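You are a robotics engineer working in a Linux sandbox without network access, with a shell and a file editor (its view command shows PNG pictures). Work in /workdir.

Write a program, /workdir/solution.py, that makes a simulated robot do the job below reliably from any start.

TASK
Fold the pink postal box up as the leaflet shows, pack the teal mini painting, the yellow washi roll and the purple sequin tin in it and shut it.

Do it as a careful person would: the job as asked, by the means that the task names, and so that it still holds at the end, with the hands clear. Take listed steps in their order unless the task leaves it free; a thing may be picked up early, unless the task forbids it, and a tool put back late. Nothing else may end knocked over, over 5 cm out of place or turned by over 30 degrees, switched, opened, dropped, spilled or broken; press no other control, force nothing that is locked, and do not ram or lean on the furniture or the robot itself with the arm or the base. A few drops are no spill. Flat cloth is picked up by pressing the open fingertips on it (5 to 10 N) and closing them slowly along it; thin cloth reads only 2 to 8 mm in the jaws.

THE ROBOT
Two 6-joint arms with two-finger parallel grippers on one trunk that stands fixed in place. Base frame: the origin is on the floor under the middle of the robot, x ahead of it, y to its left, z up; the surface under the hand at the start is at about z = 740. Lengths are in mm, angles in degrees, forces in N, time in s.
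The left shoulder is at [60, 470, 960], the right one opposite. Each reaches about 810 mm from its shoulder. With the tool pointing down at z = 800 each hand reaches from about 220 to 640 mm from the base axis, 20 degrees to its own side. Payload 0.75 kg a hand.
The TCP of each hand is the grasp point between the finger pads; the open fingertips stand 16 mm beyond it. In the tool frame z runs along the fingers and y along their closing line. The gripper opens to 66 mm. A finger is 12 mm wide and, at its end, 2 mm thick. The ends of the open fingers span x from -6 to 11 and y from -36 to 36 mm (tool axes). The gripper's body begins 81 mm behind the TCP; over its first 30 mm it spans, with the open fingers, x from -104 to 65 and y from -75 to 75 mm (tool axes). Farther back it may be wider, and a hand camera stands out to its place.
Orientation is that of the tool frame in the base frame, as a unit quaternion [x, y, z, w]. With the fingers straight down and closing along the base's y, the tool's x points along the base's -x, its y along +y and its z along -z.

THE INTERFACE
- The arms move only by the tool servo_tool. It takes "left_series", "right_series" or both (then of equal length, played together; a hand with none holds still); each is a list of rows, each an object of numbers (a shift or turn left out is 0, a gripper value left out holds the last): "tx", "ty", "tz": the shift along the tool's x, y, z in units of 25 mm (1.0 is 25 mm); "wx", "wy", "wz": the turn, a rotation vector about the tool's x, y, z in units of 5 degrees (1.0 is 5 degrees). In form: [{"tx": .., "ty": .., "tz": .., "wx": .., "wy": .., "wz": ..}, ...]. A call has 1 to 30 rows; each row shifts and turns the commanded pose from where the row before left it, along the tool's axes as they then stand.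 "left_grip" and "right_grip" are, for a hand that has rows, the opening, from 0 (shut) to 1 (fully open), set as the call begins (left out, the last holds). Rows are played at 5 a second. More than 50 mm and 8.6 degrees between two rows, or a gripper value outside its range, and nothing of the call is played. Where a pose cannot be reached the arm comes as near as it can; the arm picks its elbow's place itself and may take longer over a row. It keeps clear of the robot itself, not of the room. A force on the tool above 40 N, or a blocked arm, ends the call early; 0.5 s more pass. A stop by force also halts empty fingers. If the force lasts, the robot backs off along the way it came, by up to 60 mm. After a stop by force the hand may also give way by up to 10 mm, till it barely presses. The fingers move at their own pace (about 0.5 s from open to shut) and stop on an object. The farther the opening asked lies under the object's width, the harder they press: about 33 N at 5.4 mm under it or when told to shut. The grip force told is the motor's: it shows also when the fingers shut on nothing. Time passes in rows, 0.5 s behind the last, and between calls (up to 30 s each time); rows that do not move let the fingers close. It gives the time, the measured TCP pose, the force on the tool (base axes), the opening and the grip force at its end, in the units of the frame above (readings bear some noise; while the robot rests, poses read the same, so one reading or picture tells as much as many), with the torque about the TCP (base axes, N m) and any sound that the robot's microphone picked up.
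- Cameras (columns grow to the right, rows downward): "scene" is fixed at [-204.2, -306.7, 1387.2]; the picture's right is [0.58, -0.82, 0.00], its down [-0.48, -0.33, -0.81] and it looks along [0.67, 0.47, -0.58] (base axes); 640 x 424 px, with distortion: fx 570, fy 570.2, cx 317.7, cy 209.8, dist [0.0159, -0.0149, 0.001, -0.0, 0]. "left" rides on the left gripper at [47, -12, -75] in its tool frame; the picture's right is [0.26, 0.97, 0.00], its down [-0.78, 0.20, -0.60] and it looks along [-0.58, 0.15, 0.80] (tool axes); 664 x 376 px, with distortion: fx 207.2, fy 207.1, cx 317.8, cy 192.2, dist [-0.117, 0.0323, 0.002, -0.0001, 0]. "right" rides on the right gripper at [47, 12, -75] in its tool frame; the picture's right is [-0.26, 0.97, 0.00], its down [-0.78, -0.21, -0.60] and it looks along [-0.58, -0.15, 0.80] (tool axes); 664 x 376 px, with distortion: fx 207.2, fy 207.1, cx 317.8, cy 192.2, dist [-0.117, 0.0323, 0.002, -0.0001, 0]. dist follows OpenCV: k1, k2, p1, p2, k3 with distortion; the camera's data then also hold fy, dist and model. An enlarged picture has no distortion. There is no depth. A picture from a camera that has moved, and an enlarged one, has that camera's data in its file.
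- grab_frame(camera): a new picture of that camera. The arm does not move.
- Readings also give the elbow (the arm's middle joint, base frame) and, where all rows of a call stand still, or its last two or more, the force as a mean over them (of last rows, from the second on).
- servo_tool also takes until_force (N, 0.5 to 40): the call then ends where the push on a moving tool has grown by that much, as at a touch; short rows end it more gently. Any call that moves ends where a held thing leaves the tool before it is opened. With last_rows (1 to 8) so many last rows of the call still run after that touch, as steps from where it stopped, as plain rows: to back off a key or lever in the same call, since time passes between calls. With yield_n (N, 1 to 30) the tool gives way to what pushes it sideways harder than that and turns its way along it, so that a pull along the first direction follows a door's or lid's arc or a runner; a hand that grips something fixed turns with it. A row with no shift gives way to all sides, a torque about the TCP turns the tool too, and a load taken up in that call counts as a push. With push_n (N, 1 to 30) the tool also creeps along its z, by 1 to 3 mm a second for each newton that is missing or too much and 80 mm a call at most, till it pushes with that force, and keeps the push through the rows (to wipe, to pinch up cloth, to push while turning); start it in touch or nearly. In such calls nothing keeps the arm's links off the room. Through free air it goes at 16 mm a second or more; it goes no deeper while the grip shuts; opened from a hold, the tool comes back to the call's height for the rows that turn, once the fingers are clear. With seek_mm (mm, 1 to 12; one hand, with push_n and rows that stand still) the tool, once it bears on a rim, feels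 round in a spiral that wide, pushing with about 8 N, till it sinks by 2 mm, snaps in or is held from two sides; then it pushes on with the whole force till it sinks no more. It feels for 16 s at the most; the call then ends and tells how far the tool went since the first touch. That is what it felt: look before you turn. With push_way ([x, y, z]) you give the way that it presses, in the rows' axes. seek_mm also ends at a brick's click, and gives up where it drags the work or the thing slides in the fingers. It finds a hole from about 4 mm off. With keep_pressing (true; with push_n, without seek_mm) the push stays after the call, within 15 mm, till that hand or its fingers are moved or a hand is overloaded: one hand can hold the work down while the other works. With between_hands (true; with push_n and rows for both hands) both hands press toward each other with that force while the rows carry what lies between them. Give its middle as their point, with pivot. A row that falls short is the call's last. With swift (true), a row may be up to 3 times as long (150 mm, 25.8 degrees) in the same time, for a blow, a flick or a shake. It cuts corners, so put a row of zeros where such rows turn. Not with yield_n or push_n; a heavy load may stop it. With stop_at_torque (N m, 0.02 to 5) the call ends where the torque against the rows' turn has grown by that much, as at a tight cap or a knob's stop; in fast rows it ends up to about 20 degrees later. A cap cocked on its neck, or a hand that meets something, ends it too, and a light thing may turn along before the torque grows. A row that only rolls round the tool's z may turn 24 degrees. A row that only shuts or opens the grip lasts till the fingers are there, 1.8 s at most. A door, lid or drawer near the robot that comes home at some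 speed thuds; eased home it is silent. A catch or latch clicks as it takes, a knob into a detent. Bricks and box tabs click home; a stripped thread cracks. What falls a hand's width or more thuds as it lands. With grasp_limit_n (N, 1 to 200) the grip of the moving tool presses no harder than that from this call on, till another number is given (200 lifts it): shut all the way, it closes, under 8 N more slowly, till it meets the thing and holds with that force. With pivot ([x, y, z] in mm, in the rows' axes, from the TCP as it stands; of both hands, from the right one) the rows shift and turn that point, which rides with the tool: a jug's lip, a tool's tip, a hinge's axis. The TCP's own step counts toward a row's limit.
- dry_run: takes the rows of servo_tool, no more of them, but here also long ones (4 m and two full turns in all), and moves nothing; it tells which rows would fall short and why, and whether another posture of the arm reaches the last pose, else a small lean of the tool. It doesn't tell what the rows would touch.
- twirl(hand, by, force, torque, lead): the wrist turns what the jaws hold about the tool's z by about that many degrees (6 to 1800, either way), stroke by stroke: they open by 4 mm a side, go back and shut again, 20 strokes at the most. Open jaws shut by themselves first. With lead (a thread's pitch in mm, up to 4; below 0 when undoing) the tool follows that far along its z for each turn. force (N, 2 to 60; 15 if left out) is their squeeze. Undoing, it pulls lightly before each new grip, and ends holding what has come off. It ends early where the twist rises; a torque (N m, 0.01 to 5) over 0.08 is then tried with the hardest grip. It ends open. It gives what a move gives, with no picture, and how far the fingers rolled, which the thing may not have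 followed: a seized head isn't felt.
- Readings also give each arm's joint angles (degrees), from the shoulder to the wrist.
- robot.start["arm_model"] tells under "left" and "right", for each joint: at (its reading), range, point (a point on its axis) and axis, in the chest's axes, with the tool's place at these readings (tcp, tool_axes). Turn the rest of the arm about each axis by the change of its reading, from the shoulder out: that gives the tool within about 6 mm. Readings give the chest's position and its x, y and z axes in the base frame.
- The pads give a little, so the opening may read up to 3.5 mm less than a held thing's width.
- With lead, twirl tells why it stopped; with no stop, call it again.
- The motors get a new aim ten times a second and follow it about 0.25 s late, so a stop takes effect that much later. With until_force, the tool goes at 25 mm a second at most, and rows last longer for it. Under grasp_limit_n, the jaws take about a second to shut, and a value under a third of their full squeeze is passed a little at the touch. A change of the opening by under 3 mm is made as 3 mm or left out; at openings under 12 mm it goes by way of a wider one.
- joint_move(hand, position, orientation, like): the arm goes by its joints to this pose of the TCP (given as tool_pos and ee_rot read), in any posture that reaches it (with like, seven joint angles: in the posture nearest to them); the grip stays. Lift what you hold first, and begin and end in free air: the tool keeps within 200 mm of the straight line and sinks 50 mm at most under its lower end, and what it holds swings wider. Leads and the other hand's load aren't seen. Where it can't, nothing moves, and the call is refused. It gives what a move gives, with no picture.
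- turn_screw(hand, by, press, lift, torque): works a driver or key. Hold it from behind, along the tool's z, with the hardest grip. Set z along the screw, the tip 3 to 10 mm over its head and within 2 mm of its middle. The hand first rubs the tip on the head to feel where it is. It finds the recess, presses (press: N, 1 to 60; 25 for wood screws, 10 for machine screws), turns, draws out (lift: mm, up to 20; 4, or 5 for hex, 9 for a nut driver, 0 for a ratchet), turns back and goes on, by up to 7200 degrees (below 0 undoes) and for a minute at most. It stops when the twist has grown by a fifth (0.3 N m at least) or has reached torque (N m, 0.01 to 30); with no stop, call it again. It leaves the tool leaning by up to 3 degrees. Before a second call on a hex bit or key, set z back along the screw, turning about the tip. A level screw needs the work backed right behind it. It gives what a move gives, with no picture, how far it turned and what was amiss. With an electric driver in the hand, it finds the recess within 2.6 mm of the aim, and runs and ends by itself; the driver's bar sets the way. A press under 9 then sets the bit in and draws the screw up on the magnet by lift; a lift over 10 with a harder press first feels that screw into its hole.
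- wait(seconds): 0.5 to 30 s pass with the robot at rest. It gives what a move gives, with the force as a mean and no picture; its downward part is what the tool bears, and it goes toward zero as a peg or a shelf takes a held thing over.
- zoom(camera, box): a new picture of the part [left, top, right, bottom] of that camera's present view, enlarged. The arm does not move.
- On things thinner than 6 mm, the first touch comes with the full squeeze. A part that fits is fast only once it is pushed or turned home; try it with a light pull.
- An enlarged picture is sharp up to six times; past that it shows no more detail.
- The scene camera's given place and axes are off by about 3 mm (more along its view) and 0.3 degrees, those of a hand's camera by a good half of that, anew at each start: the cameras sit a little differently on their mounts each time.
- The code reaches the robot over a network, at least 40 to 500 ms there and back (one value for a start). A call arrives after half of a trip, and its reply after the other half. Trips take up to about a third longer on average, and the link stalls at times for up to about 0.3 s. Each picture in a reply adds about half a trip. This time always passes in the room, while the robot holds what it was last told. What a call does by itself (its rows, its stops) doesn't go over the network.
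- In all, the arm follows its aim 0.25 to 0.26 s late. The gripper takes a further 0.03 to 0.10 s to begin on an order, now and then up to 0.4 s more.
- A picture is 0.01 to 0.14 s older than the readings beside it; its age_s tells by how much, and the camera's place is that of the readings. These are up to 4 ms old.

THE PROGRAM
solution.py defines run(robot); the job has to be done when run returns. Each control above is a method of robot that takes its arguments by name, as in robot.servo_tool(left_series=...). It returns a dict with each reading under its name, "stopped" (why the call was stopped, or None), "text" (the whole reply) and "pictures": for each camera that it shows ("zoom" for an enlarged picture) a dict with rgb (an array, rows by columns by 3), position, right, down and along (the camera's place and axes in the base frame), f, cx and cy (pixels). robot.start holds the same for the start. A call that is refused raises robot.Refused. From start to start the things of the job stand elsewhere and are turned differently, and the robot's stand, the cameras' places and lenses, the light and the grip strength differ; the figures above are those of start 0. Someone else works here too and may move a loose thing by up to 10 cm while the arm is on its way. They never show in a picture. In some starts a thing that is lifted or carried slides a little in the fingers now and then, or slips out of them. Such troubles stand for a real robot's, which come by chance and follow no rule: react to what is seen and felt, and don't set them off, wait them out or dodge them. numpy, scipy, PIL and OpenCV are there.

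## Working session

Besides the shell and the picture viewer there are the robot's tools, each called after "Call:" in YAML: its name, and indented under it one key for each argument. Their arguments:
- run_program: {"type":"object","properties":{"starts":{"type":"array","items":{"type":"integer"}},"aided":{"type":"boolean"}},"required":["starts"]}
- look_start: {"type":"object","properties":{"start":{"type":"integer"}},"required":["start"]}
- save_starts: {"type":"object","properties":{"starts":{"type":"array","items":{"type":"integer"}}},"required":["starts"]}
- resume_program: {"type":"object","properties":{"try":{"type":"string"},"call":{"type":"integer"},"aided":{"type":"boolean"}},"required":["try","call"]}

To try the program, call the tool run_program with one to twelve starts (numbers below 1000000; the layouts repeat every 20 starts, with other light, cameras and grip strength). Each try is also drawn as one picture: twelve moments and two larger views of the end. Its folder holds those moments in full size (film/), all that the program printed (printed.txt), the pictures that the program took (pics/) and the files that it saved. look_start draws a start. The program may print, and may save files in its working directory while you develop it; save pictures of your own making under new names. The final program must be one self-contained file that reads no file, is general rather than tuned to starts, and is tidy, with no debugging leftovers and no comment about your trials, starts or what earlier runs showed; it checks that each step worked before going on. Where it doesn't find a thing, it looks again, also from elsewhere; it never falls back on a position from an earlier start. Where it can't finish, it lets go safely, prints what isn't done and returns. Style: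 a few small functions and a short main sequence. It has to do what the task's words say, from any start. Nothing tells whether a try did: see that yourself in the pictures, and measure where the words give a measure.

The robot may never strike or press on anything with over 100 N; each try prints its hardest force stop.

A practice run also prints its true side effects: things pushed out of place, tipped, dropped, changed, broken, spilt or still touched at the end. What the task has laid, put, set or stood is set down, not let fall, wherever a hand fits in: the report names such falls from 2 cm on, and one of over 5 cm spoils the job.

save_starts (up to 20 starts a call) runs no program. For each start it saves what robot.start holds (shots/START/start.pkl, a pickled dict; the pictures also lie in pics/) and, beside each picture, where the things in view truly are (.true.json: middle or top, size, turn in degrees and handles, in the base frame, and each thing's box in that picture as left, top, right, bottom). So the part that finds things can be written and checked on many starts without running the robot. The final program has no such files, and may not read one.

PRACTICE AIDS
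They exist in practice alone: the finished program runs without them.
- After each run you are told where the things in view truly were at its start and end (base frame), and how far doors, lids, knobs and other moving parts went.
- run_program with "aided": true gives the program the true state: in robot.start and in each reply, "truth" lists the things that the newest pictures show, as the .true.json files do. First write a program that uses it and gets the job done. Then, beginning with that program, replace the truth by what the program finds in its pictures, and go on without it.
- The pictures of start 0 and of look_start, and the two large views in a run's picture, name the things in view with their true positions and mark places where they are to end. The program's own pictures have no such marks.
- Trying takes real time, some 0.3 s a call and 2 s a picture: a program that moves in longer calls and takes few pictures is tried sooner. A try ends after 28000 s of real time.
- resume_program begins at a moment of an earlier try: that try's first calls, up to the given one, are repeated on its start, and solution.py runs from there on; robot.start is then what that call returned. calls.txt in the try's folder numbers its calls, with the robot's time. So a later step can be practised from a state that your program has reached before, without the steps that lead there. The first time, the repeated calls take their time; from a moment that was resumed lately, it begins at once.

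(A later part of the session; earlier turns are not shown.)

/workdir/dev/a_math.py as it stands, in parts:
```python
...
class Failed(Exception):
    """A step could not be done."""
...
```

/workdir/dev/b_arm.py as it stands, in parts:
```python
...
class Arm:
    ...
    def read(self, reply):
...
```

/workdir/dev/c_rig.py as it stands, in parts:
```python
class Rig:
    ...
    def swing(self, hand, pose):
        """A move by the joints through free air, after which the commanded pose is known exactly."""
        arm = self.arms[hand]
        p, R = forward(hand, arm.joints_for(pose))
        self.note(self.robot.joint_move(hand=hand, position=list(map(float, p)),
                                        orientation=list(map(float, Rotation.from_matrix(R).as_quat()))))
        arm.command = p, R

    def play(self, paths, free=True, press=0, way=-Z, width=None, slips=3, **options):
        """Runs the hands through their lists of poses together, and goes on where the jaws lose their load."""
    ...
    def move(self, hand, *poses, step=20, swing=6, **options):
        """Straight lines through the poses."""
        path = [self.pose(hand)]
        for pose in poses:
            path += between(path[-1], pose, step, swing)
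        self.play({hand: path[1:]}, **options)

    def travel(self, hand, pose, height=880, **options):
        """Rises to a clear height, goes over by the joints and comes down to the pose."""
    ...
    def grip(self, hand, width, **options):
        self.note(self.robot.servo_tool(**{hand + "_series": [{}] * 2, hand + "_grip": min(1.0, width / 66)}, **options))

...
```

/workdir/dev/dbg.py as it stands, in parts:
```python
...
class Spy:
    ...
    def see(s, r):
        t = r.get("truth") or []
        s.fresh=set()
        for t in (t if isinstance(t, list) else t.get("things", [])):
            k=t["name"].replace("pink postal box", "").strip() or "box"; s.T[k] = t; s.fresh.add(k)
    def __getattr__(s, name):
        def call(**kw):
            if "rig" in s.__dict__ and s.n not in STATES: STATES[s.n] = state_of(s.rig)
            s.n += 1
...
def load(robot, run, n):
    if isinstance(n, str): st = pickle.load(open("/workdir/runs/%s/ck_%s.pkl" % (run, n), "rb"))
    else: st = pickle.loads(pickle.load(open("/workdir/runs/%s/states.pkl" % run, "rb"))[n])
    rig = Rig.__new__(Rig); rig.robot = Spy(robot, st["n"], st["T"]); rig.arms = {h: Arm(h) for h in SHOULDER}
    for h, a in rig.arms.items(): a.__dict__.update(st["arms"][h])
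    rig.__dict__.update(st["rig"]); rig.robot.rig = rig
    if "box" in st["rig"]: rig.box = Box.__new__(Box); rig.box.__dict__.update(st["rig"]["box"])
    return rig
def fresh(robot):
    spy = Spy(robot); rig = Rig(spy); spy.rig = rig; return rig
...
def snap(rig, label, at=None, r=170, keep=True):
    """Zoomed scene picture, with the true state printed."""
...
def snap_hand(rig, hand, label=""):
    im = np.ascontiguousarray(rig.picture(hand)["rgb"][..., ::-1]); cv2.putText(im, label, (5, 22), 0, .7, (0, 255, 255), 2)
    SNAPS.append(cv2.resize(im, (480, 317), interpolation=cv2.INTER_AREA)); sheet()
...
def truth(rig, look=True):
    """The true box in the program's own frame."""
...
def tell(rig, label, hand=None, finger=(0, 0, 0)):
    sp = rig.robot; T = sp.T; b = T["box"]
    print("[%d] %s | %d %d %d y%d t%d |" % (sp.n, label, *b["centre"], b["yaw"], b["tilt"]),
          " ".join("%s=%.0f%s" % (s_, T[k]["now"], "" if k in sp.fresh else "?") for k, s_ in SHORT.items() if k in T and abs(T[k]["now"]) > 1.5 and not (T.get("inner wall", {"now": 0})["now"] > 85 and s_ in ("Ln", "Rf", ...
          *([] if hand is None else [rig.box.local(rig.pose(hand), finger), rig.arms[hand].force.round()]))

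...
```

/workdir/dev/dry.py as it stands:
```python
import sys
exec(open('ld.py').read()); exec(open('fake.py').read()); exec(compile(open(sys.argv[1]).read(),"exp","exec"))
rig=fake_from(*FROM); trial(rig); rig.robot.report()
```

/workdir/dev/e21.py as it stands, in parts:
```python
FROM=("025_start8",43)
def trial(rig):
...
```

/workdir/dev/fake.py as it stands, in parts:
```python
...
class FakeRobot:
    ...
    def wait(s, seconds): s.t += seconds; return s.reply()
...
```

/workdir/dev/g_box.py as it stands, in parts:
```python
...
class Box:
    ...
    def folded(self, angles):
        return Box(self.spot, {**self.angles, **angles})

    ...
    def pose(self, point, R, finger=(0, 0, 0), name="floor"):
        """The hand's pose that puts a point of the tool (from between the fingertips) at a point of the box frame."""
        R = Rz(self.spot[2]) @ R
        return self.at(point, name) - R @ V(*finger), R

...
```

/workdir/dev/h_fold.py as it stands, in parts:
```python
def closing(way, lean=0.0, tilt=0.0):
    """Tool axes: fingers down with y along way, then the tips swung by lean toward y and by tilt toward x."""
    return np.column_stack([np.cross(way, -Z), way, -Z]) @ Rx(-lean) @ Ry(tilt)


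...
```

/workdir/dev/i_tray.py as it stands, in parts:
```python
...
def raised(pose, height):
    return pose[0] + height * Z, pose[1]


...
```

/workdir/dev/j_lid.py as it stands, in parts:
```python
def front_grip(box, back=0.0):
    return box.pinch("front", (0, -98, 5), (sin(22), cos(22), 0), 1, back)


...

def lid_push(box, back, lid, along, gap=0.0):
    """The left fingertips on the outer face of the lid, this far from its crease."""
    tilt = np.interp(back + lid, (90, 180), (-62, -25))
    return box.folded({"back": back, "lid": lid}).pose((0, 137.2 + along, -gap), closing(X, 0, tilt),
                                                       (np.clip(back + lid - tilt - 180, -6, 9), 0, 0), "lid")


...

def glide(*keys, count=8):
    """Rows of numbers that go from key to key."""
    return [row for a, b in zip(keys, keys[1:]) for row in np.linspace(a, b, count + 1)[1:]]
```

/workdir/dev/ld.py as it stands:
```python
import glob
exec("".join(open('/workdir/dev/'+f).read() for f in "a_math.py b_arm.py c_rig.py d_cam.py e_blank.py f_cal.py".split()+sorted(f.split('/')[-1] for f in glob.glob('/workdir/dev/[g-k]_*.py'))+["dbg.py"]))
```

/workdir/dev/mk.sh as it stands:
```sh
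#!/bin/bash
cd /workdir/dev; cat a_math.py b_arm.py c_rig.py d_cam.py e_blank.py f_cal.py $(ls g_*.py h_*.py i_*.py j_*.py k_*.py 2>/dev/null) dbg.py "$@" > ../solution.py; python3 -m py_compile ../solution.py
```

Call:
resume_program:
  try: "062_start8"
  call: 225
  aided: true

```text
start 8: the program ran to its end; ended at 611 s after 28 calls; force stops 0; side effects: order box flap is still touched; picture: runs/064_start8/film.png
truly, at the start (base frame, mm): pink postal box middle [405.0, 254.0, 749.0], turned 0.0 degrees; teal mini painting middle [356.0, -155.0, 756.0], turned -39.0 degrees; pink postal box inside top [405.0, 256.0, 751.0], turned 0.0 degrees; yellow washi roll middle [383.0, -64.0, 756.0], turned -38.0 degrees; purple sequin tin middle [522.0, -116.0, 756.0], turned -164.0 degrees; pink postal box left side middle [299.0, 254.0, 749.0], turned to -0.0 degrees (shut 90.0, open 0.0); parcel project board middle [390.0, 261.0, 744.0], turned -90.0 degrees; pink postal box left front ear middle [300.0, 161.0, 749.0], turned to -0.0 degrees (shut 90.0, open 0.0); pink postal box front wall middle [406.0, 153.0, 749.0], turned to -0.0 degrees (shut 90.0, open 0.0); pink postal box wall top middle [406.0, 114.0, 749.0], turned to 0.0 degrees (shut 90.0, open 0.0); pink postal box inner wall middle [407.0, 76.0, 749.0], turned to 0.0 degrees (shut 90.0, open 0.0); pink postal box left back ear middle [298.0, 346.0, 749.0], turned to 0.0 degrees (shut 90.0, open 0.0); pink postal box back wall middle [405.0, 356.0, 749.0], turned to -0.0 degrees (shut 90.0, open 0.0); pink postal box right side middle [512.0, 255.0, 749.0], turned to -0.0 degrees (shut 90.0, open 0.0); pink postal box right front ear middle [513.0, 163.0, 749.0],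 turned to -0.0 degrees (shut 90.0, open 0.0); pink postal box right back ear middle [511.0, 348.0, 749.0], turned to 0.0 degrees (shut 90.0, open 0.0)
truly, at the end (base frame, mm): pink postal box middle [397.0, 34.0, 749.0], turned -1.0 degrees; teal mini painting middle [356.0, -155.0, 756.0], turned -39.0 degrees; pink postal box inside top [397.0, 36.0, 751.0], turned -1.0 degrees; yellow washi roll middle [383.0, -64.0, 756.0], turned -38.0 degrees; purple sequin tin middle [522.0, -116.0, 756.0], turned -164.0 degrees; pink postal box lid flap middle [397.0, 46.0, 923.0], turned to 67.7 degrees (shut 90.0, open 0.0); pink postal box wall top middle [396.0, -30.0, 820.0], turned to 85.9 degrees (shut 90.0, open 0.0); pink postal box front wall middle [396.0, -33.0, 785.0], turned to 89.6 degrees (shut 90.0, open 0.0); pink postal box inner wall middle [396.0, -26.0, 785.0], turned to 93.5 degrees (shut 90.0, open 0.0); pink postal box left front ear middle [353.0, -29.0, 785.0], turned to 89.6 degrees (shut 90.0, open 0.0); pink postal box right front ear middle [438.0, -30.0, 785.0], turned to 89.6 degrees (shut 90.0, open 0.0); pink postal box lid middle [399.0, 102.0, 869.0], turned to 48.8 degrees (shut 90.0, open 0.0); pink postal box right lid wing middle [464.0, 77.0, 862.0], turned to 93.1 degrees (shut 90.0, open 0.0); pink postal box left lid wing middle [331.0, 80.0, 862.0], turned to 88.8 degrees (shut 90.0, open 0.0); pink postal box left side middle [325.0, 35.0, 785.0], turned to 89.4 degrees (shut 90.0, open 0.0); pink postal box right side middle [469.0, 32.0, 785.0], turned to 89.1 degrees (shut 90.0, open 0.0)
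truly, parts that move: pink postal box left side turns from 90 (shut) to 0 (open) degrees: -0 at the start, -0 to 89.4 on the way, 89.4 at the end; pink postal box left front ear turns from 90 (shut) to 0 (open) degrees: -0 at the start, -0 to 90 on the way, 89.6 at the end; pink postal box front wall turns from 90 (shut) to 0 (open) degrees: -0 at the start, -0 to 90.3 on the way, 89.6 at the end; pink postal box wall top turns from 90 (shut) to 0 (open) degrees: 0 at the start, 0 to 86.7 on the way, 85.9 at the end; pink postal box inner wall turns from 90 (shut) to 0 (open) degrees: 0 at the start, 0 to 93.7 on the way, 93.5 at the end; pink postal box left back ear turns from 90 (shut) to 0 (open) degrees: 0 at the start, 0 to 89.9 on the way, 89.9 at the end; pink postal box back wall turns from 90 (shut) to 0 (open) degrees: -0 at the start, -0 to 90.4 on the way, 90.3 at the end; pink postal box right side turns from 90 (shut) to 0 (open) degrees: -0 at the start, -0 to 89.1 on the way, 89.1 at the end
[231] stop | 398 64 749 y-1 t0 | B=8? wn=89? wf=93 flap=70 [ -1.6 -63.6  69.6] [ 1.  1. 12.]
[234] (21, 0, 90, 20) | 398 64 749 y-1 t0 | B=8? wn=89 wf=93 flap=70
[235] (90, 2, 85, 0) | 398 64 749 y-1 t0 | B=8? Lid=6 wn=89 wf=93 flap=70
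[236] up | 398 64 749 y-1 t0 | B=8? Lid=6 wn=89 wf=93 flap=70
[237] (90, 30, 85, 0) | 398 64 750 y-1 t1 | B=8? Lid=23 wn=89 wf=93 flap=70
[238] (90, 50, 85, 0) | 398 64 750 y-1 t1 | B=8? Lid=42 wn=89 wf=93 flap=70
[239] 50 | 398 64 750 y-1 t1 | B=8? Lid=42 wn=89 wf=93 flap=70
[241] off | 398 64 751 y-1 t1 | B=90 Lid=42 wn=89 wf=93 flap=70
[243] pushed | 400 57 749 y0 t0 | B=90? Lid=39 wn=89 wf=93 flap=105
[245] in | 399 47 749 y-1 t0 | B=90? Lid=52 wn=89 wf=93 flap=111
[247] 72 | 397 36 749 y-1 t0 | B=90 Lid=53 wn=89 wf=93 flap=71
[248] (90, 92, 85, 0) | 397 36 749 y-1 t0 | B=90 Lid=78 wn=89 wf=93 flap=68
[249] 92 | 397 36 749 y-1 t0 | B=90 Lid=78 wn=89 wf=93 flap=68
[250] off | 397 34 749 y-1 t0 | B=90? Lid=49 wn=89 wf=93 flap=68
[252] end | 397 34 749 y-1 t0 | B=90? Lid=49 wn=89 wf=93 flap=68
END call 253 real 52 s
```

View /workdir/runs/064_start8/sheet.png

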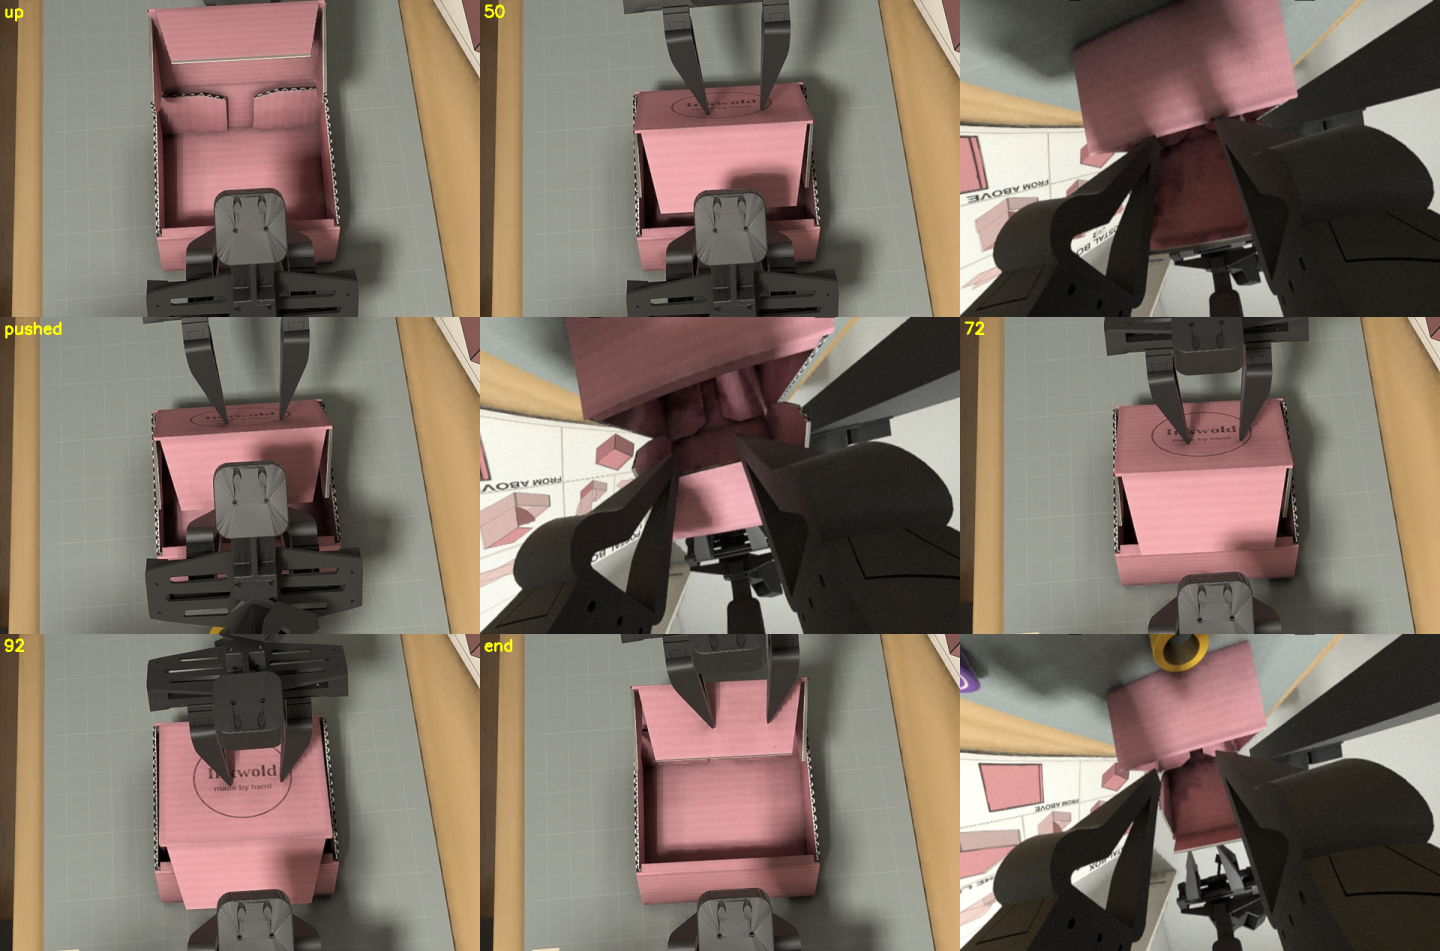

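```bash
cd /workdir/dev; python3 - <<'E'
s=open('j_lid.py').read()
s=s[:s.index("def lid_push")]+'''def lid_push(box, back, lid, along, lean, width, gap=0.0):
    """The left hand's rear fingertip on the outer face of the lid, this far from its crease."""
    return box.folded({"back": back, "lid": lid}).pose((0, 137.2 + along, -gap), closing(Y, -lean, -12),
                                                       (0, width / 2, 0), "lid")


def front_push(box, y, z):
    return box.pose((0, y, z), closing(-X, 0, -66), (9, 0, 0))


'''+s[s.index("def glide"):]
open('j_lid.py','w').write(s)
E
cat > e31.py <<'E'
FROM=("062_start8",225)
def trial(rig):
    L,R=rig.arms["left"],rig.arms["right"]
    rig.grip("right",30); rig.move("right",front_grip(rig.box,60))
    box=rig.box=truth(rig)
    p=front_push(box,-61,73)
    rig.travel("right",raised(p,8),860,width=60); rig.play({"right":[raised(p,3),p,p]},free=False,press=[0,4,8]); tell(rig,"stop","right",(9,0,0))
    rig.travel("left",lid_push(box,21,0,165,55,66,12),930,width=66)
    def push(*keys,count=8,**o):
        rig.play({"left":[lid_push(box,*k) for k in glide(*keys,count=count)]},free=False,**o); tell(rig,str(keys[-1])+str(rig.pose("left")[0]-lid_push(box,*keys[-1])[0]))
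        if "T" in rig.robot.__dict__ and rig.robot.T["box"]["tilt"]>8: snap(rig,"x"); raise Failed("tilt")
    push((21,0,165,55,66,12),(21,0,120,55,66,22),(40,0,100,55,66,12),count=5); snap(rig,"40",r=230,at=(0,60,60))
    push((40,0,100,55,66,12),(65,2,95,55,66,0),(90,2,95,45,66,0)); snap(rig,"up",r=200,at=(0,0,60))
    push((90,2,95,45,66),(90,48,93,8,66),count=12); snap(rig,"48",r=200,at=(0,0,60)); snap_hand(rig,"left")
    push((90,48,93,8,66),(89,51,85,0,60),count=4,width=60)
    push((89,51,85,0,60),(88,54,66,0,52),count=5,width=52); snap_hand(rig,"left")
    push((88,54,66,0,52),(89,71,70,0,52)); snap(rig,"71",r=200,at=(0,0,60)); snap_hand(rig,"left")
    rig.move("right",front_push(box,-66,80),front_push(box,-150,100))
    push((89,71,70,0,52),(90,72,70,30,66),width=66)
    push((90,72,70,30,66),(90,92,85,30,66)); snap(rig,"92",r=200,at=(0,0,60))
    rig.move("left",raised(rig.pose("left"),110)); tell(rig,"off"); rig.robot.wait(seconds=5); snap(rig,"end",r=200,at=(0,0,60)); snap_hand(rig,"right")
E
python3 dry.py e31.py; ./mk.sh e31.py
```

```text
   ! trial:15/push:10 hands -1
   calls 17 time 54
```

Call:
resume_program:
  try: "062_start8"
  call: 225
  aided: true

```text
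start 8: the program ran to its end; ended at 613 s after 29 calls; force stops 0; side effects: order box lid is still touched; order box flap is still touched; picture: runs/065_start8/film.png
truly, at the start (base frame, mm): pink postal box middle [405.0, 254.0, 749.0], turned 0.0 degrees; teal mini painting middle [356.0, -155.0, 756.0], turned -39.0 degrees; pink postal box inside top [405.0, 256.0, 751.0], turned 0.0 degrees; yellow washi roll middle [383.0, -64.0, 756.0], turned -38.0 degrees; purple sequin tin middle [522.0, -116.0, 756.0], turned -164.0 degrees; pink postal box left side middle [299.0, 254.0, 749.0], turned to -0.0 degrees (shut 90.0, open 0.0); parcel project board middle [390.0, 261.0, 744.0], turned -90.0 degrees; pink postal box left front ear middle [300.0, 161.0, 749.0], turned to -0.0 degrees (shut 90.0, open 0.0); pink postal box front wall middle [406.0, 153.0, 749.0], turned to -0.0 degrees (shut 90.0, open 0.0); pink postal box wall top middle [406.0, 114.0, 749.0], turned to 0.0 degrees (shut 90.0, open 0.0); pink postal box inner wall middle [407.0, 76.0, 749.0], turned to 0.0 degrees (shut 90.0, open 0.0); pink postal box left back ear middle [298.0, 346.0, 749.0], turned to 0.0 degrees (shut 90.0, open 0.0); pink postal box back wall middle [405.0, 356.0, 749.0], turned to -0.0 degrees (shut 90.0, open 0.0); pink postal box right side middle [512.0, 255.0, 749.0], turned to -0.0 degrees (shut 90.0, open 0.0); pink postal box right front ear middle [513.0, 163.0, 749.0], turned to -0.0 degrees (shut 90.0, open 0.0); pink postal box right back ear middle [511.0, 348.0, 749.0], turned to 0.0 degrees (shut 90.0, open 0.0)
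truly, at the end (base frame, mm): pink postal box middle [394.0, -83.0, 780.0], turned -1.0 degrees; teal mini painting middle [337.0, -193.0, 752.0], turned -50.0 degrees; pink postal box inside top [394.0, -83.0, 782.0], turned -1.0 degrees; yellow washi roll middle [394.0, -171.0, 753.0], turned -48.0 degrees; purple sequin tin middle [522.0, -116.0, 756.0], turned -164.0 degrees; pink postal box lid flap middle [395.0, 13.0, 1014.0], turned to 68.3 degrees (shut 90.0, open 0.0); pink postal box lid middle [395.0, 14.0, 936.0], turned to -6.8 degrees (shut 90.0, open 0.0); pink postal box right back ear middle [437.0, -45.0, 840.0], turned to 92.8 degrees (shut 90.0, open 0.0); pink postal box left lid wing middle [327.0, -7.0, 948.0], turned to 88.8 degrees (shut 90.0, open 0.0); pink postal box left back ear middle [352.0, -44.0, 840.0], turned to 92.7 degrees (shut 90.0, open 0.0); pink postal box right lid wing middle [460.0, -9.0, 948.0], turned to 93.2 degrees (shut 90.0, open 0.0); pink postal box back wall middle [395.0, -16.0, 845.0], turned to 48.8 degrees (shut 90.0, open 0.0); pink postal box right side middle [466.0, -100.0, 811.0], turned to 89.1 degrees (shut 90.0, open 0.0); pink postal box wall top middle [393.0, -172.0, 813.0], turned to 86.4 degrees (shut 90.0, open 0.0); pink postal box left side middle [322.0, -99.0, 811.0], turned to 89.4 degrees (shut 90.0, open 0.0); pink postal box inner wall middle [393.0, -153.0, 784.0], turned to 93.0 degrees (shut 90.0, open 0.0)
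truly, parts that move: pink postal box left side turns from 90 (shut) to 0 (open) degrees: -0 at the start, -0 to 89.4 on the way, 89.4 at the end; pink postal box left front ear turns from 90 (shut) to 0 (open) degrees: -0 at the start, -0 to 90 on the way, 89.6 at the end; pink postal box front wall turns from 90 (shut) to 0 (open) degrees: -0 at the start, -0 to 90.3 on the way, 89.6 at the end; pink postal box wall top turns from 90 (shut) to 0 (open) degrees: 0 at the start, 0 to 86.7 on the way, 86.4 at the end; pink postal box inner wall turns from 90 (shut) to 0 (open) degrees: 0 at the start, 0 to 93.7 on the way, 93 at the end; pink postal box left back ear turns from 90 (shut) to 0 (open) degrees: 0 at the start, 0 to 92.7 on the way, 92.7 at the end; pink postal box back wall turns from 90 (shut) to 0 (open) degrees: -0 at the start, -0 to 90.4 on the way, 48.8 at the end; pink postal box right side turns from 90 (shut) to 0 (open) degrees: -0 at the start, -0 to 89.1 on the way, 89.1 at the end
[231] stop | 398 63 749 y-1 t0 | B=8? wn=89? wf=93 flap=70 [ -1.2 -61.   71.2] [ 4.  4. 12.]
[233] (40, 0, 100, 55, 66, 12)[4.9 3.1 6.5] | 398 63 749 y-1 t0 | B=8? wn=89 wf=93 flap=70
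[234] 40 | 398 63 749 y-1 t0 | B=8? wn=89 wf=93 flap=70
[235] (90, 2, 95, 45, 66, 0)[ 7.1  4.1 17.4] | 398 14 758 y-1 t7 | B=8? Lid=-27 wn=89 wf=93 flap=64
[236] up | 398 14 758 y-1 t7 | B=8? Lid=-27 wn=89 wf=93 flap=64
[237] (90, 48, 93, 8, 66)[ 5.3 -3.8 42.9] | 397 8 749 y-1 t0 | B=90 Lid=10 wn=89? wf=93 flap=60
[238] 48 | 397 8 749 y-1 t0 | B=90 Lid=10 wn=89? wf=93 flap=60
[240] (89, 51, 85, 0, 60)[ 6.3 -6.9 46.8] | 397 8 749 y-1 t0 | B=90 Lid=8 wn=89 wf=93 flap=76
[241] (88, 54, 66, 0, 52)[ 8.2 -2.5 43.5] | 398 5 750 y-1 t0 | B=90 Lid=-5 wn=89 wf=93 flap=106
[244] (89, 71, 70, 0, 52)[ 4.2 -2.1 12.7] | 398 1 749 y-1 t0 | B=90 Lid=10 wn=89 wf=93 flap=131
[245] 71 | 398 1 749 y-1 t0 | B=90 Lid=10 wn=89 wf=93 flap=131
[248] (90, 72, 70, 30, 66)[ 1.3 -3.6 11.2] | 396 -21 749 y-1 t0 | ebn=93 ebf=93 B=90 Lid=-17 wn=89 wf=93 flap=116
[249] (90, 92, 85, 30, 66)[  2.9 -11.5  35.5] | 396 -55 749 y0 t0 | ebn=93 ebf=93 B=90 Lid=-26 wn=89 wf=93 flap=109
[250] 92 | 396 -55 749 y0 t0 | ebn=93 ebf=93 B=90 Lid=-26 wn=89 wf=93 flap=109
[251] off | 394 -84 780 y-1 t28 | ebn=93 ebf=93 B=49 Lid=-7 wn=89 wf=93 flap=68
[253] end | 394 -83 780 y-1 t27 | ebn=93 ebf=93 B=49 Lid=-7 wn=89 wf=93 flap=68
END call 254 real 65 s
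```

View /workdir/runs/065_start8/sheet.png

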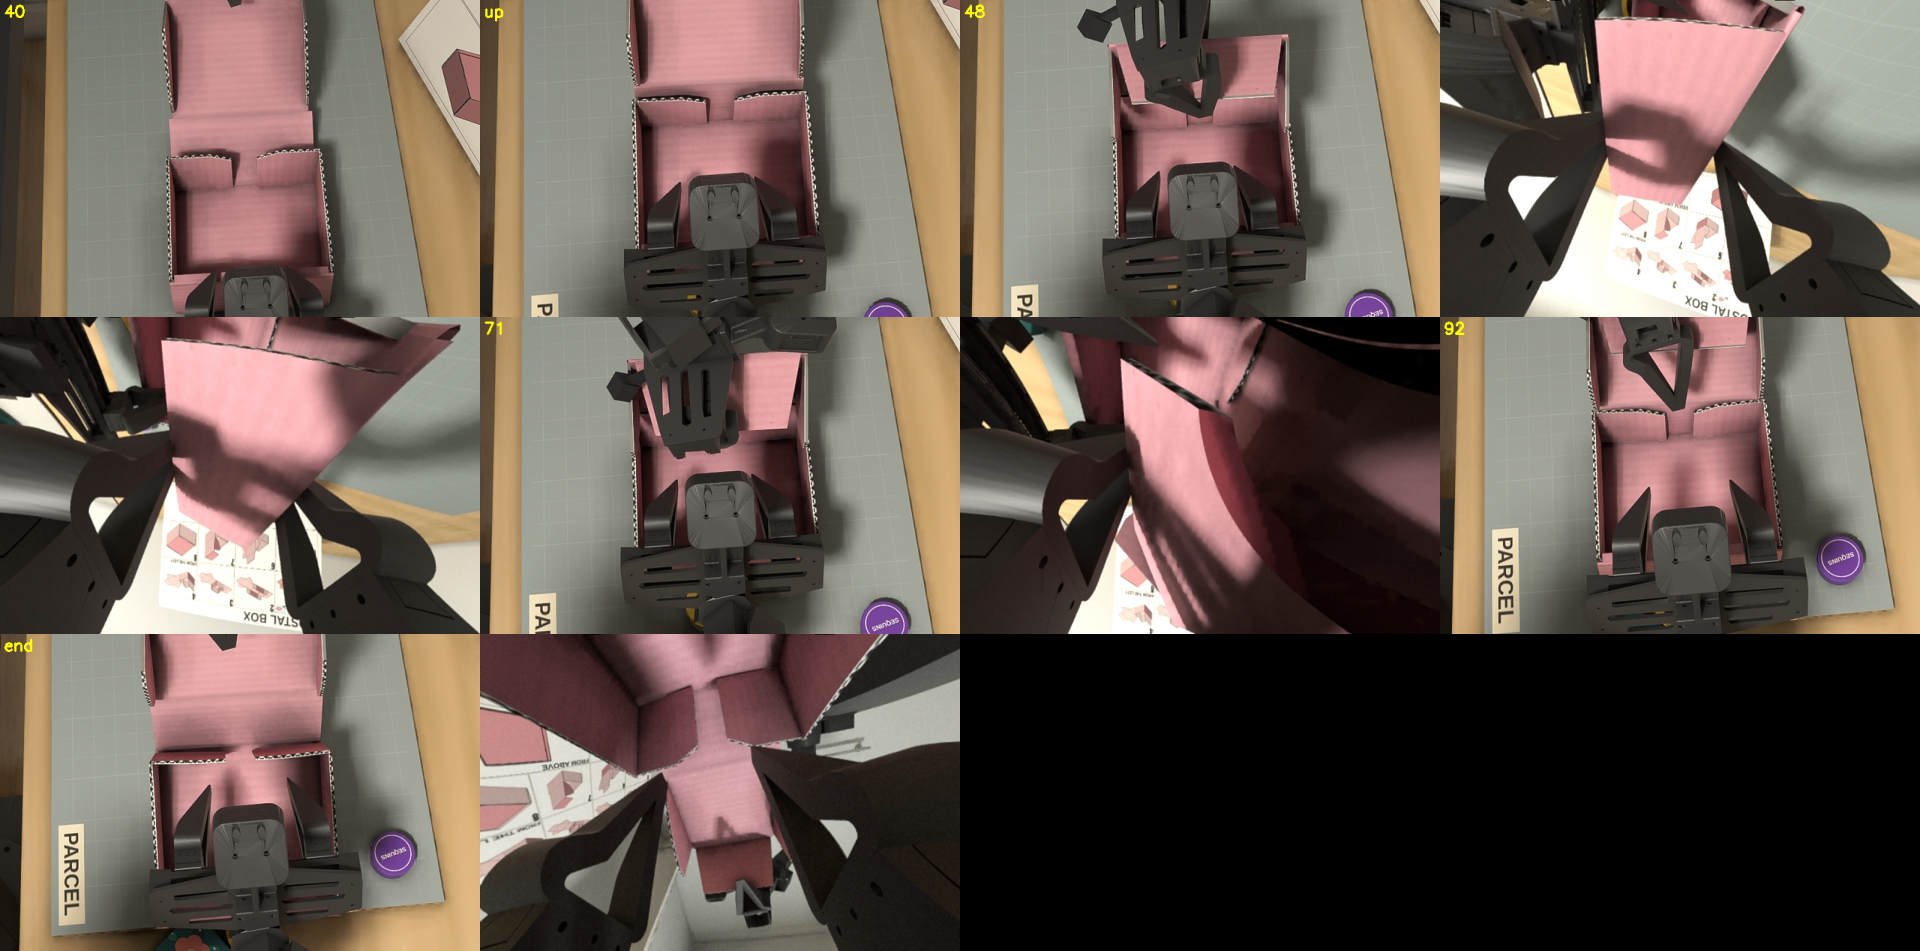

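```bash
cd /workdir/dev; python3 - <<'E'
s=open('dbg.py').read()
s=s.replace('''s.T[k] = t; s.fresh.add(k)
''','''s.T[k] = t; s.fresh.add(k)
        if "lid" in s.fresh and "back wall" not in s.fresh and "back wall" in s.T and s.T["box"]["tilt"] < 3:
            d = np.array(s.T["lid"]["pivot"]) - s.T["box"]["centre"]; s.T["back wall"]["now"] = np.degrees(np.arctan2(d[2], np.hypot(*d[:2]) - 66.5))
''')
open('dbg.py','w').write(s)
s=open('e31.py').read()
s=s.replace('''rig.robot.T["box"]["tilt"]>8:''','''(rig.robot.T["box"]["tilt"]>8 or np.linalg.norm(rig.pose("left")[0]-lid_push(box,*keys[-1])[0])>8):''')
s=s.replace('''lid_push(box,21,0,165,55,66,12),930,width=66''','''lid_push(box,21,0,135,60,0,40),930,width=0''')
s=s.replace('''push((21,0,165,55,66,12),(21,0,120,55,66,22),(40,0,100,55,66,12),count=5)''','''push((21,0,135,60,0,40),(21,0,95,60,0,25),(40,0,85,60,0,12),count=5)''')
s=s.replace('''push((40,0,100,55,66,12),(65,2,95,55,66,0),(90,2,95,45,66,0));''','''push((40,0,85,60,0,12),(65,2,90,60,0,0),(90,0,100,60,0,0)); push((90,0,100,60,0),(90,2,98,60,66),count=3,width=66);''')
s=s.replace('''push((90,2,95,45,66),''','''push((90,2,98,60,66),''')
open('e31.py','w').write(s)
E
python3 dry.py e31.py; ./mk.sh e31.py
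```

```text
   ! trial:15/push:10 hands -1
   calls 18 time 56
```

Call:
resume_program:
  try: "062_start8"
  call: 225
  aided: true

```text
start 8: the program ran to its end; ended at 588 s after 12 calls; force stops 0; side effects: order box roll is still touched; order box lid is still touched; picture: runs/066_start8/film.png
truly, at the start (base frame, mm): pink postal box middle [405.0, 254.0, 749.0], turned 0.0 degrees; teal mini painting middle [356.0, -155.0, 756.0], turned -39.0 degrees; pink postal box inside top [405.0, 256.0, 751.0], turned 0.0 degrees; yellow washi roll middle [383.0, -64.0, 756.0], turned -38.0 degrees; purple sequin tin middle [522.0, -116.0, 756.0], turned -164.0 degrees; pink postal box left side middle [299.0, 254.0, 749.0], turned to -0.0 degrees (shut 90.0, open 0.0); parcel project board middle [390.0, 261.0, 744.0], turned -90.0 degrees; pink postal box left front ear middle [300.0, 161.0, 749.0], turned to -0.0 degrees (shut 90.0, open 0.0); pink postal box front wall middle [406.0, 153.0, 749.0], turned to -0.0 degrees (shut 90.0, open 0.0); pink postal box wall top middle [406.0, 114.0, 749.0], turned to 0.0 degrees (shut 90.0, open 0.0); pink postal box inner wall middle [407.0, 76.0, 749.0], turned to 0.0 degrees (shut 90.0, open 0.0); pink postal box left back ear middle [298.0, 346.0, 749.0], turned to 0.0 degrees (shut 90.0, open 0.0); pink postal box back wall middle [405.0, 356.0, 749.0], turned to -0.0 degrees (shut 90.0, open 0.0); pink postal box right side middle [512.0, 255.0, 749.0], turned to -0.0 degrees (shut 90.0, open 0.0); pink postal box right front ear middle [513.0, 163.0, 749.0], turned to -0.0 degrees (shut 90.0, open 0.0); pink postal box right back ear middle [511.0, 348.0, 749.0], turned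 to 0.0 degrees (shut 90.0, open 0.0)
truly, at the end (base frame, mm): pink postal box middle [398.0, 63.0, 749.0], turned -1.0 degrees; teal mini painting middle [356.0, -155.0, 756.0], turned -39.0 degrees; pink postal box inside top [398.0, 65.0, 751.0], turned -1.0 degrees; purple sequin tin middle [522.0, -116.0, 756.0], turned -164.0 degrees; pink postal box wall top middle [397.0, 1.0, 820.0], turned to 86.1 degrees (shut 90.0, open 0.0); pink postal box lid flap middle [399.0, 104.0, 952.0], turned to 70.0 degrees (shut 90.0, open 0.0); pink postal box front wall middle [397.0, -3.0, 785.0], turned to 90.3 degrees (shut 90.0, open 0.0); pink postal box inner wall middle [397.0, 4.0, 785.0], turned to 93.3 degrees (shut 90.0, open 0.0); pink postal box lid middle [399.0, 135.0, 881.0], turned to 6.3 degrees (shut 90.0, open 0.0); pink postal box left front ear middle [355.0, 1.0, 785.0], turned to 90.0 degrees (shut 90.0, open 0.0); pink postal box right front ear middle [440.0, 0.0, 785.0], turned to 90.1 degrees (shut 90.0, open 0.0); pink postal box right lid wing middle [465.0, 109.0, 883.0], turned to 93.3 degrees (shut 90.0, open 0.0); pink postal box left lid wing middle [332.0, 111.0, 883.0], turned to 88.8 degrees (shut 90.0, open 0.0); pink postal box left side middle [326.0, 65.0, 785.0], turned to 89.4 degrees (shut 90.0, open 0.0); pink postal box right side middle [470.0, 62.0, 785.0], turned to 89.1 degrees (shut 90.0, open 0.0); pink postal box left back ear middle [357.0, 127.0, 785.0], turned to 89.9 degrees (shut 90.0, open 0.0)
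truly, parts that move: pink postal box left side turns from 90 (shut) to 0 (open) degrees: -0 at the start, -0 to 89.4 on the way, 89.4 at the end; pink postal box left front ear turns from 90 (shut) to 0 (open) degrees: -0 at the start, -0 to 90 on the way, 90 at the end; pink postal box front wall turns from 90 (shut) to 0 (open) degrees: -0 at the start, -0 to 90.3 on the way, 90.3 at the end; pink postal box wall top turns from 90 (shut) to 0 (open) degrees: 0 at the start, 0 to 86.7 on the way, 86.1 at the end; pink postal box inner wall turns from 90 (shut) to 0 (open) degrees: 0 at the start, 0 to 93.7 on the way, 93.3 at the end; pink postal box left back ear turns from 90 (shut) to 0 (open) degrees: 0 at the start, 0 to 89.9 on the way, 89.9 at the end; pink postal box back wall turns from 90 (shut) to 0 (open) degrees: -0 at the start, -0 to -0 on the way, -0 at the end; pink postal box right side turns from 90 (shut) to 0 (open) degrees: -0 at the start, -0 to 89.1 on the way, 89.1 at the end
[231] stop | 398 63 749 y-1 t0 | B=22? wn=89? wf=93 flap=70 [ -1.1 -60.8  71.3] [ 5.  4. 13.]
[234] (40, 0, 85, 60, 0, 12)[4.8 2.8 4.3] | 398 63 749 y-1 t0 | B=40? wn=89 wf=93 flap=70
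[235] 40 | 398 63 749 y-1 t0 | B=40? wn=89 wf=93 flap=70
[236] (90, 0, 100, 60, 0, 0)[7.  6.  9.2] | 398 63 749 y-1 t0 | B=85? Lid=6 wn=89 wf=93 flap=70
[237] x | 398 63 749 y-1 t0 | B=85? Lid=6 wn=89 wf=93 flap=70
    try: trial(rig)
         ~~~~~^^^^^
  File "solution.py", line 958, in trial
    push((40,0,85,60,0,12),(65,2,90,60,0,0),(90,0,100,60,0,0)); push((90,0,100,60,0),(90,2,98,60,66),count=3,width=66); snap(rig,"up",r=200,at=(0,0,60))
    ~~~~^^^^^^^^^^^^^^^^^^^^^^^^^^^^^^^^^^^^^^^^^^^^^^^^^^^^^^
  File "solution.py", line 956, in push
    if "T" in rig.robot.__dict__ and (rig.robot.T["box"]["tilt"]>8 or np.linalg.norm(rig.pose("left")[0]-lid_push(box,*keys[-1])[0])>8): snap(rig,"x"); raise Failed("tilt")
                                                                                                                                                        ^^^^^^^^^^^^^^^^^^^^
<run_path>.Failed: tilt

END call 237 real 28 s
```

```bash
cd /workdir/dev; python3 - <<'E'
import pickle,numpy as np
np.set_printoptions(precision=2,suppress=True,linewidth=200)
for run,n in (("025_start8",43),("062_start8",225)):
    st=pickle.loads(pickle.load(open("/workdir/runs/%s/states.pkl"%run,"rb"))[n])
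    for h in ("left","right"): print(run,h,st["arms"][h]["lag_fit"].T[[0,2]].ravel())
s=open('e31.py').read()
s=s.replace('''    box=rig.box=truth(rig)
''','''    box=rig.box=truth(rig)
    rig.move("left",raised(rig.pose("left"),30)); rig.move("right",raised(rig.pose("right"),30))
    old=pickle.loads(pickle.load(open("/workdir/runs/025_start8/states.pkl","rb"))[43])
    for h,a in rig.arms.items():
        rig.swing(h,rig.pose(h)); a.lags=old["arms"][h]["lags"]; a.lag_fit=old["arms"][h]["lag_fit"]
''')
open('e31.py','w').write(s)
E
python3 dry.py e31.py; ./mk.sh e31.py
```

```text
025_start8 left [-0.02 -0.7  -0.25 -0.14 -0.12 -0.06  0.16  0.87  0.64  0.31  0.38  0.45]
025_start8 right [ 0.15 -1.32 -0.18  0.05 -0.18  0.41  0.11  1.46  0.47  0.23  0.27  0.17]
062_start8 left [-0.49 -0.47 -0.21  0.03 -0.08 -0.37  0.15  0.51  0.42  0.44  0.44  0.26]
062_start8 right [ 0.08 -0.76 -0.39 -0.14  0.2   0.01  0.14  1.81  0.64  0.27  0.25  0.2 ]
   ! trial:19/push:14 hands -1
   calls 20 time 58
```

Call:
resume_program:
  try: "062_start8"
  call: 225
  aided: true

```text
start 8: the program ran to its end; ended at 607 s after 29 calls; force stops 0; side effects: order box lid is still touched; picture: runs/067_start8/film.png
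truly, at the start (base frame, mm): pink postal box middle [405.0, 254.0, 749.0], turned 0.0 degrees; teal mini painting middle [356.0, -155.0, 756.0], turned -39.0 degrees; pink postal box inside top [405.0, 256.0, 751.0], turned 0.0 degrees; yellow washi roll middle [383.0, -64.0, 756.0], turned -38.0 degrees; purple sequin tin middle [522.0, -116.0, 756.0], turned -164.0 degrees; pink postal box left side middle [299.0, 254.0, 749.0], turned to -0.0 degrees (shut 90.0, open 0.0); parcel project board middle [390.0, 261.0, 744.0], turned -90.0 degrees; pink postal box left front ear middle [300.0, 161.0, 749.0], turned to -0.0 degrees (shut 90.0, open 0.0); pink postal box front wall middle [406.0, 153.0, 749.0], turned to -0.0 degrees (shut 90.0, open 0.0); pink postal box wall top middle [406.0, 114.0, 749.0], turned to 0.0 degrees (shut 90.0, open 0.0); pink postal box inner wall middle [407.0, 76.0, 749.0], turned to 0.0 degrees (shut 90.0, open 0.0); pink postal box left back ear middle [298.0, 346.0, 749.0], turned to 0.0 degrees (shut 90.0, open 0.0); pink postal box back wall middle [405.0, 356.0, 749.0], turned to -0.0 degrees (shut 90.0, open 0.0); pink postal box right side middle [512.0, 255.0, 749.0], turned to -0.0 degrees (shut 90.0, open 0.0); pink postal box right front ear middle [513.0, 163.0, 749.0], turned to -0.0 degrees (shut 90.0, open 0.0); pink postal box right back ear middle [511.0, 348.0, 749.0], turned to 0.0 degrees (shut 90.0, open 0.0)
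truly, at the end (base frame, mm): pink postal box middle [399.0, 63.0, 749.0], turned -1.0 degrees; teal mini painting middle [356.0, -155.0, 756.0], turned -39.0 degrees; yellow washi roll middle [383.0, -64.0, 756.0], turned -38.0 degrees; purple sequin tin middle [522.0, -116.0, 756.0], turned -164.0 degrees; pink postal box lid middle [399.0, 69.0, 831.0], turned to 79.2 degrees (shut 90.0, open 0.0); pink postal box wall top middle [398.0, 0.0, 820.0], turned to 86.2 degrees (shut 90.0, open 0.0); pink postal box lid flap middle [398.0, 7.0, 812.0], turned to 98.7 degrees (shut 90.0, open 0.0); pink postal box left lid wing middle [331.0, 62.0, 807.0], turned to 88.8 degrees (shut 90.0, open 0.0); pink postal box inner wall middle [398.0, 3.0, 785.0], turned to 93.2 degrees (shut 90.0, open 0.0); pink postal box right lid wing middle [464.0, 60.0, 807.0], turned to 92.9 degrees (shut 90.0, open 0.0); pink postal box front wall middle [398.0, -4.0, 785.0], turned to 89.6 degrees (shut 90.0, open 0.0); pink postal box left front ear middle [355.0, 0.0, 785.0], turned to 89.6 degrees (shut 90.0, open 0.0); pink postal box right front ear middle [440.0, -1.0, 785.0], turned to 89.6 degrees (shut 90.0, open 0.0); pink postal box left side middle [327.0, 64.0, 785.0], turned to 89.4 degrees (shut 90.0, open 0.0); pink postal box right side middle [471.0, 62.0, 785.0], turned to 89.1 degrees (shut 90.0, open 0.0); pink postal box back wall middle [399.0, 129.0, 785.0], turned to 90.3 degrees (shut 90.0, open 0.0)
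truly, parts that move: pink postal box left side turns from 90 (shut) to 0 (open) degrees: -0 at the start, -0 to 89.4 on the way, 89.4 at the end; pink postal box left front ear turns from 90 (shut) to 0 (open) degrees: -0 at the start, -0 to 90 on the way, 89.6 at the end; pink postal box front wall turns from 90 (shut) to 0 (open) degrees: -0 at the start, -0 to 90.3 on the way, 89.6 at the end; pink postal box wall top turns from 90 (shut) to 0 (open) degrees: 0 at the start, 0 to 86.7 on the way, 86.2 at the end; pink postal box inner wall turns from 90 (shut) to 0 (open) degrees: 0 at the start, 0 to 93.7 on the way, 93.2 at the end; pink postal box left back ear turns from 90 (shut) to 0 (open) degrees: 0 at the start, 0 to 89.9 on the way, 89.9 at the end; pink postal box back wall turns from 90 (shut) to 0 (open) degrees: -0 at the start, -0 to 90.4 on the way, 90.3 at the end; pink postal box right side turns from 90 (shut) to 0 (open) degrees: -0 at the start, -0 to 89.1 on the way, 89.1 at the end
[235] stop | 398 63 749 y-1 t0 | B=22? wn=89? wf=93 flap=70 [ -0.3 -62.8  71.2] [ 5.  3. 14.]
[238] (40, 0, 85, 60, 0, 12)[-1.5  1.8 -3.2] | 398 63 749 y-1 t0 | B=38? wn=89 wf=93 flap=70
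[239] 40 | 398 63 749 y-1 t0 | B=38? wn=89 wf=93 flap=70
[240] (90, 0, 100, 60, 0, 0)[ 0.9  0.9 -0.8] | 398 63 749 y-1 t0 | B=86? Lid=6 wn=89 wf=93 flap=70
[241] (90, 2, 98, 60, 66)[ 0.4  2.2 -4.5] | 398 63 749 y-1 t0 | B=87? Lid=6 wn=89 wf=93 flap=70
[242] up | 398 63 749 y-1 t0 | B=87? Lid=6 wn=89 wf=93 flap=70
[243] (90, 48, 93, 8, 66)[ 1.   1.6 -2.2] | 398 64 749 y-1 t0 | B=90? Lid=48 wn=89 wf=93 flap=70
[244] 48 | 398 64 749 y-1 t0 | B=90? Lid=48 wn=89 wf=93 flap=70
[246] (89, 51, 85, 0, 60)[ 0.1  0.2 -2.6] | 398 64 749 y-1 t0 | B=90 Lid=51 wn=89 wf=93 flap=82
[247] (88, 54, 66, 0, 52)[-2.  -0.6 -4.6] | 398 64 749 y-1 t0 | B=85 Lid=62 wn=89 wf=93 flap=115
[249] (89, 71, 70, 0, 52)[-1.   1.9 -0.6] | 398 64 749 y-1 t0 | B=90 Lid=69 wn=89 wf=93 flap=114
[250] 71 | 398 64 749 y-1 t0 | B=90 Lid=69 wn=89 wf=93 flap=114
[253] (90, 72, 70, 30, 66)[-1.6  2.6 -9.3] | 399 63 749 y-1 t0 | B=90 Lid=79 wn=89 wf=93 flap=99
[254] x | 399 63 749 y-1 t0 | B=90? Lid=79 wn=89 wf=93 flap=99
    try: trial(rig)
         ~~~~~^^^^^
  File "solution.py", line 968, in trial
    push((89,71,70,0,52),(90,72,70,30,66),width=66)
    ~~~~^^^^^^^^^^^^^^^^^^^^^^^^^^^^^^^^^^^^^^^^^^^
  File "solution.py", line 960, in push
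    if "T" in rig.robot.__dict__ and (rig.robot.T["box"]["tilt"]>8 or np.linalg.norm(rig.pose("left")[0]-lid_push(box,*keys[-1])[0])>8): snap(rig,"x"); raise Failed("tilt")
                                                                                                                                                        ^^^^^^^^^^^^^^^^^^^^
<run_path>.Failed: tilt

END call 254 real 56 s
```

```bash
cd /workdir/dev; sed -i 's/\[0\])>8)/[0])>14)/; s/rig.robot.wait(seconds=5);/rig.robot.wait(seconds=30);/' e31.py; ./mk.sh e31.py
```

```text
(no output)
```

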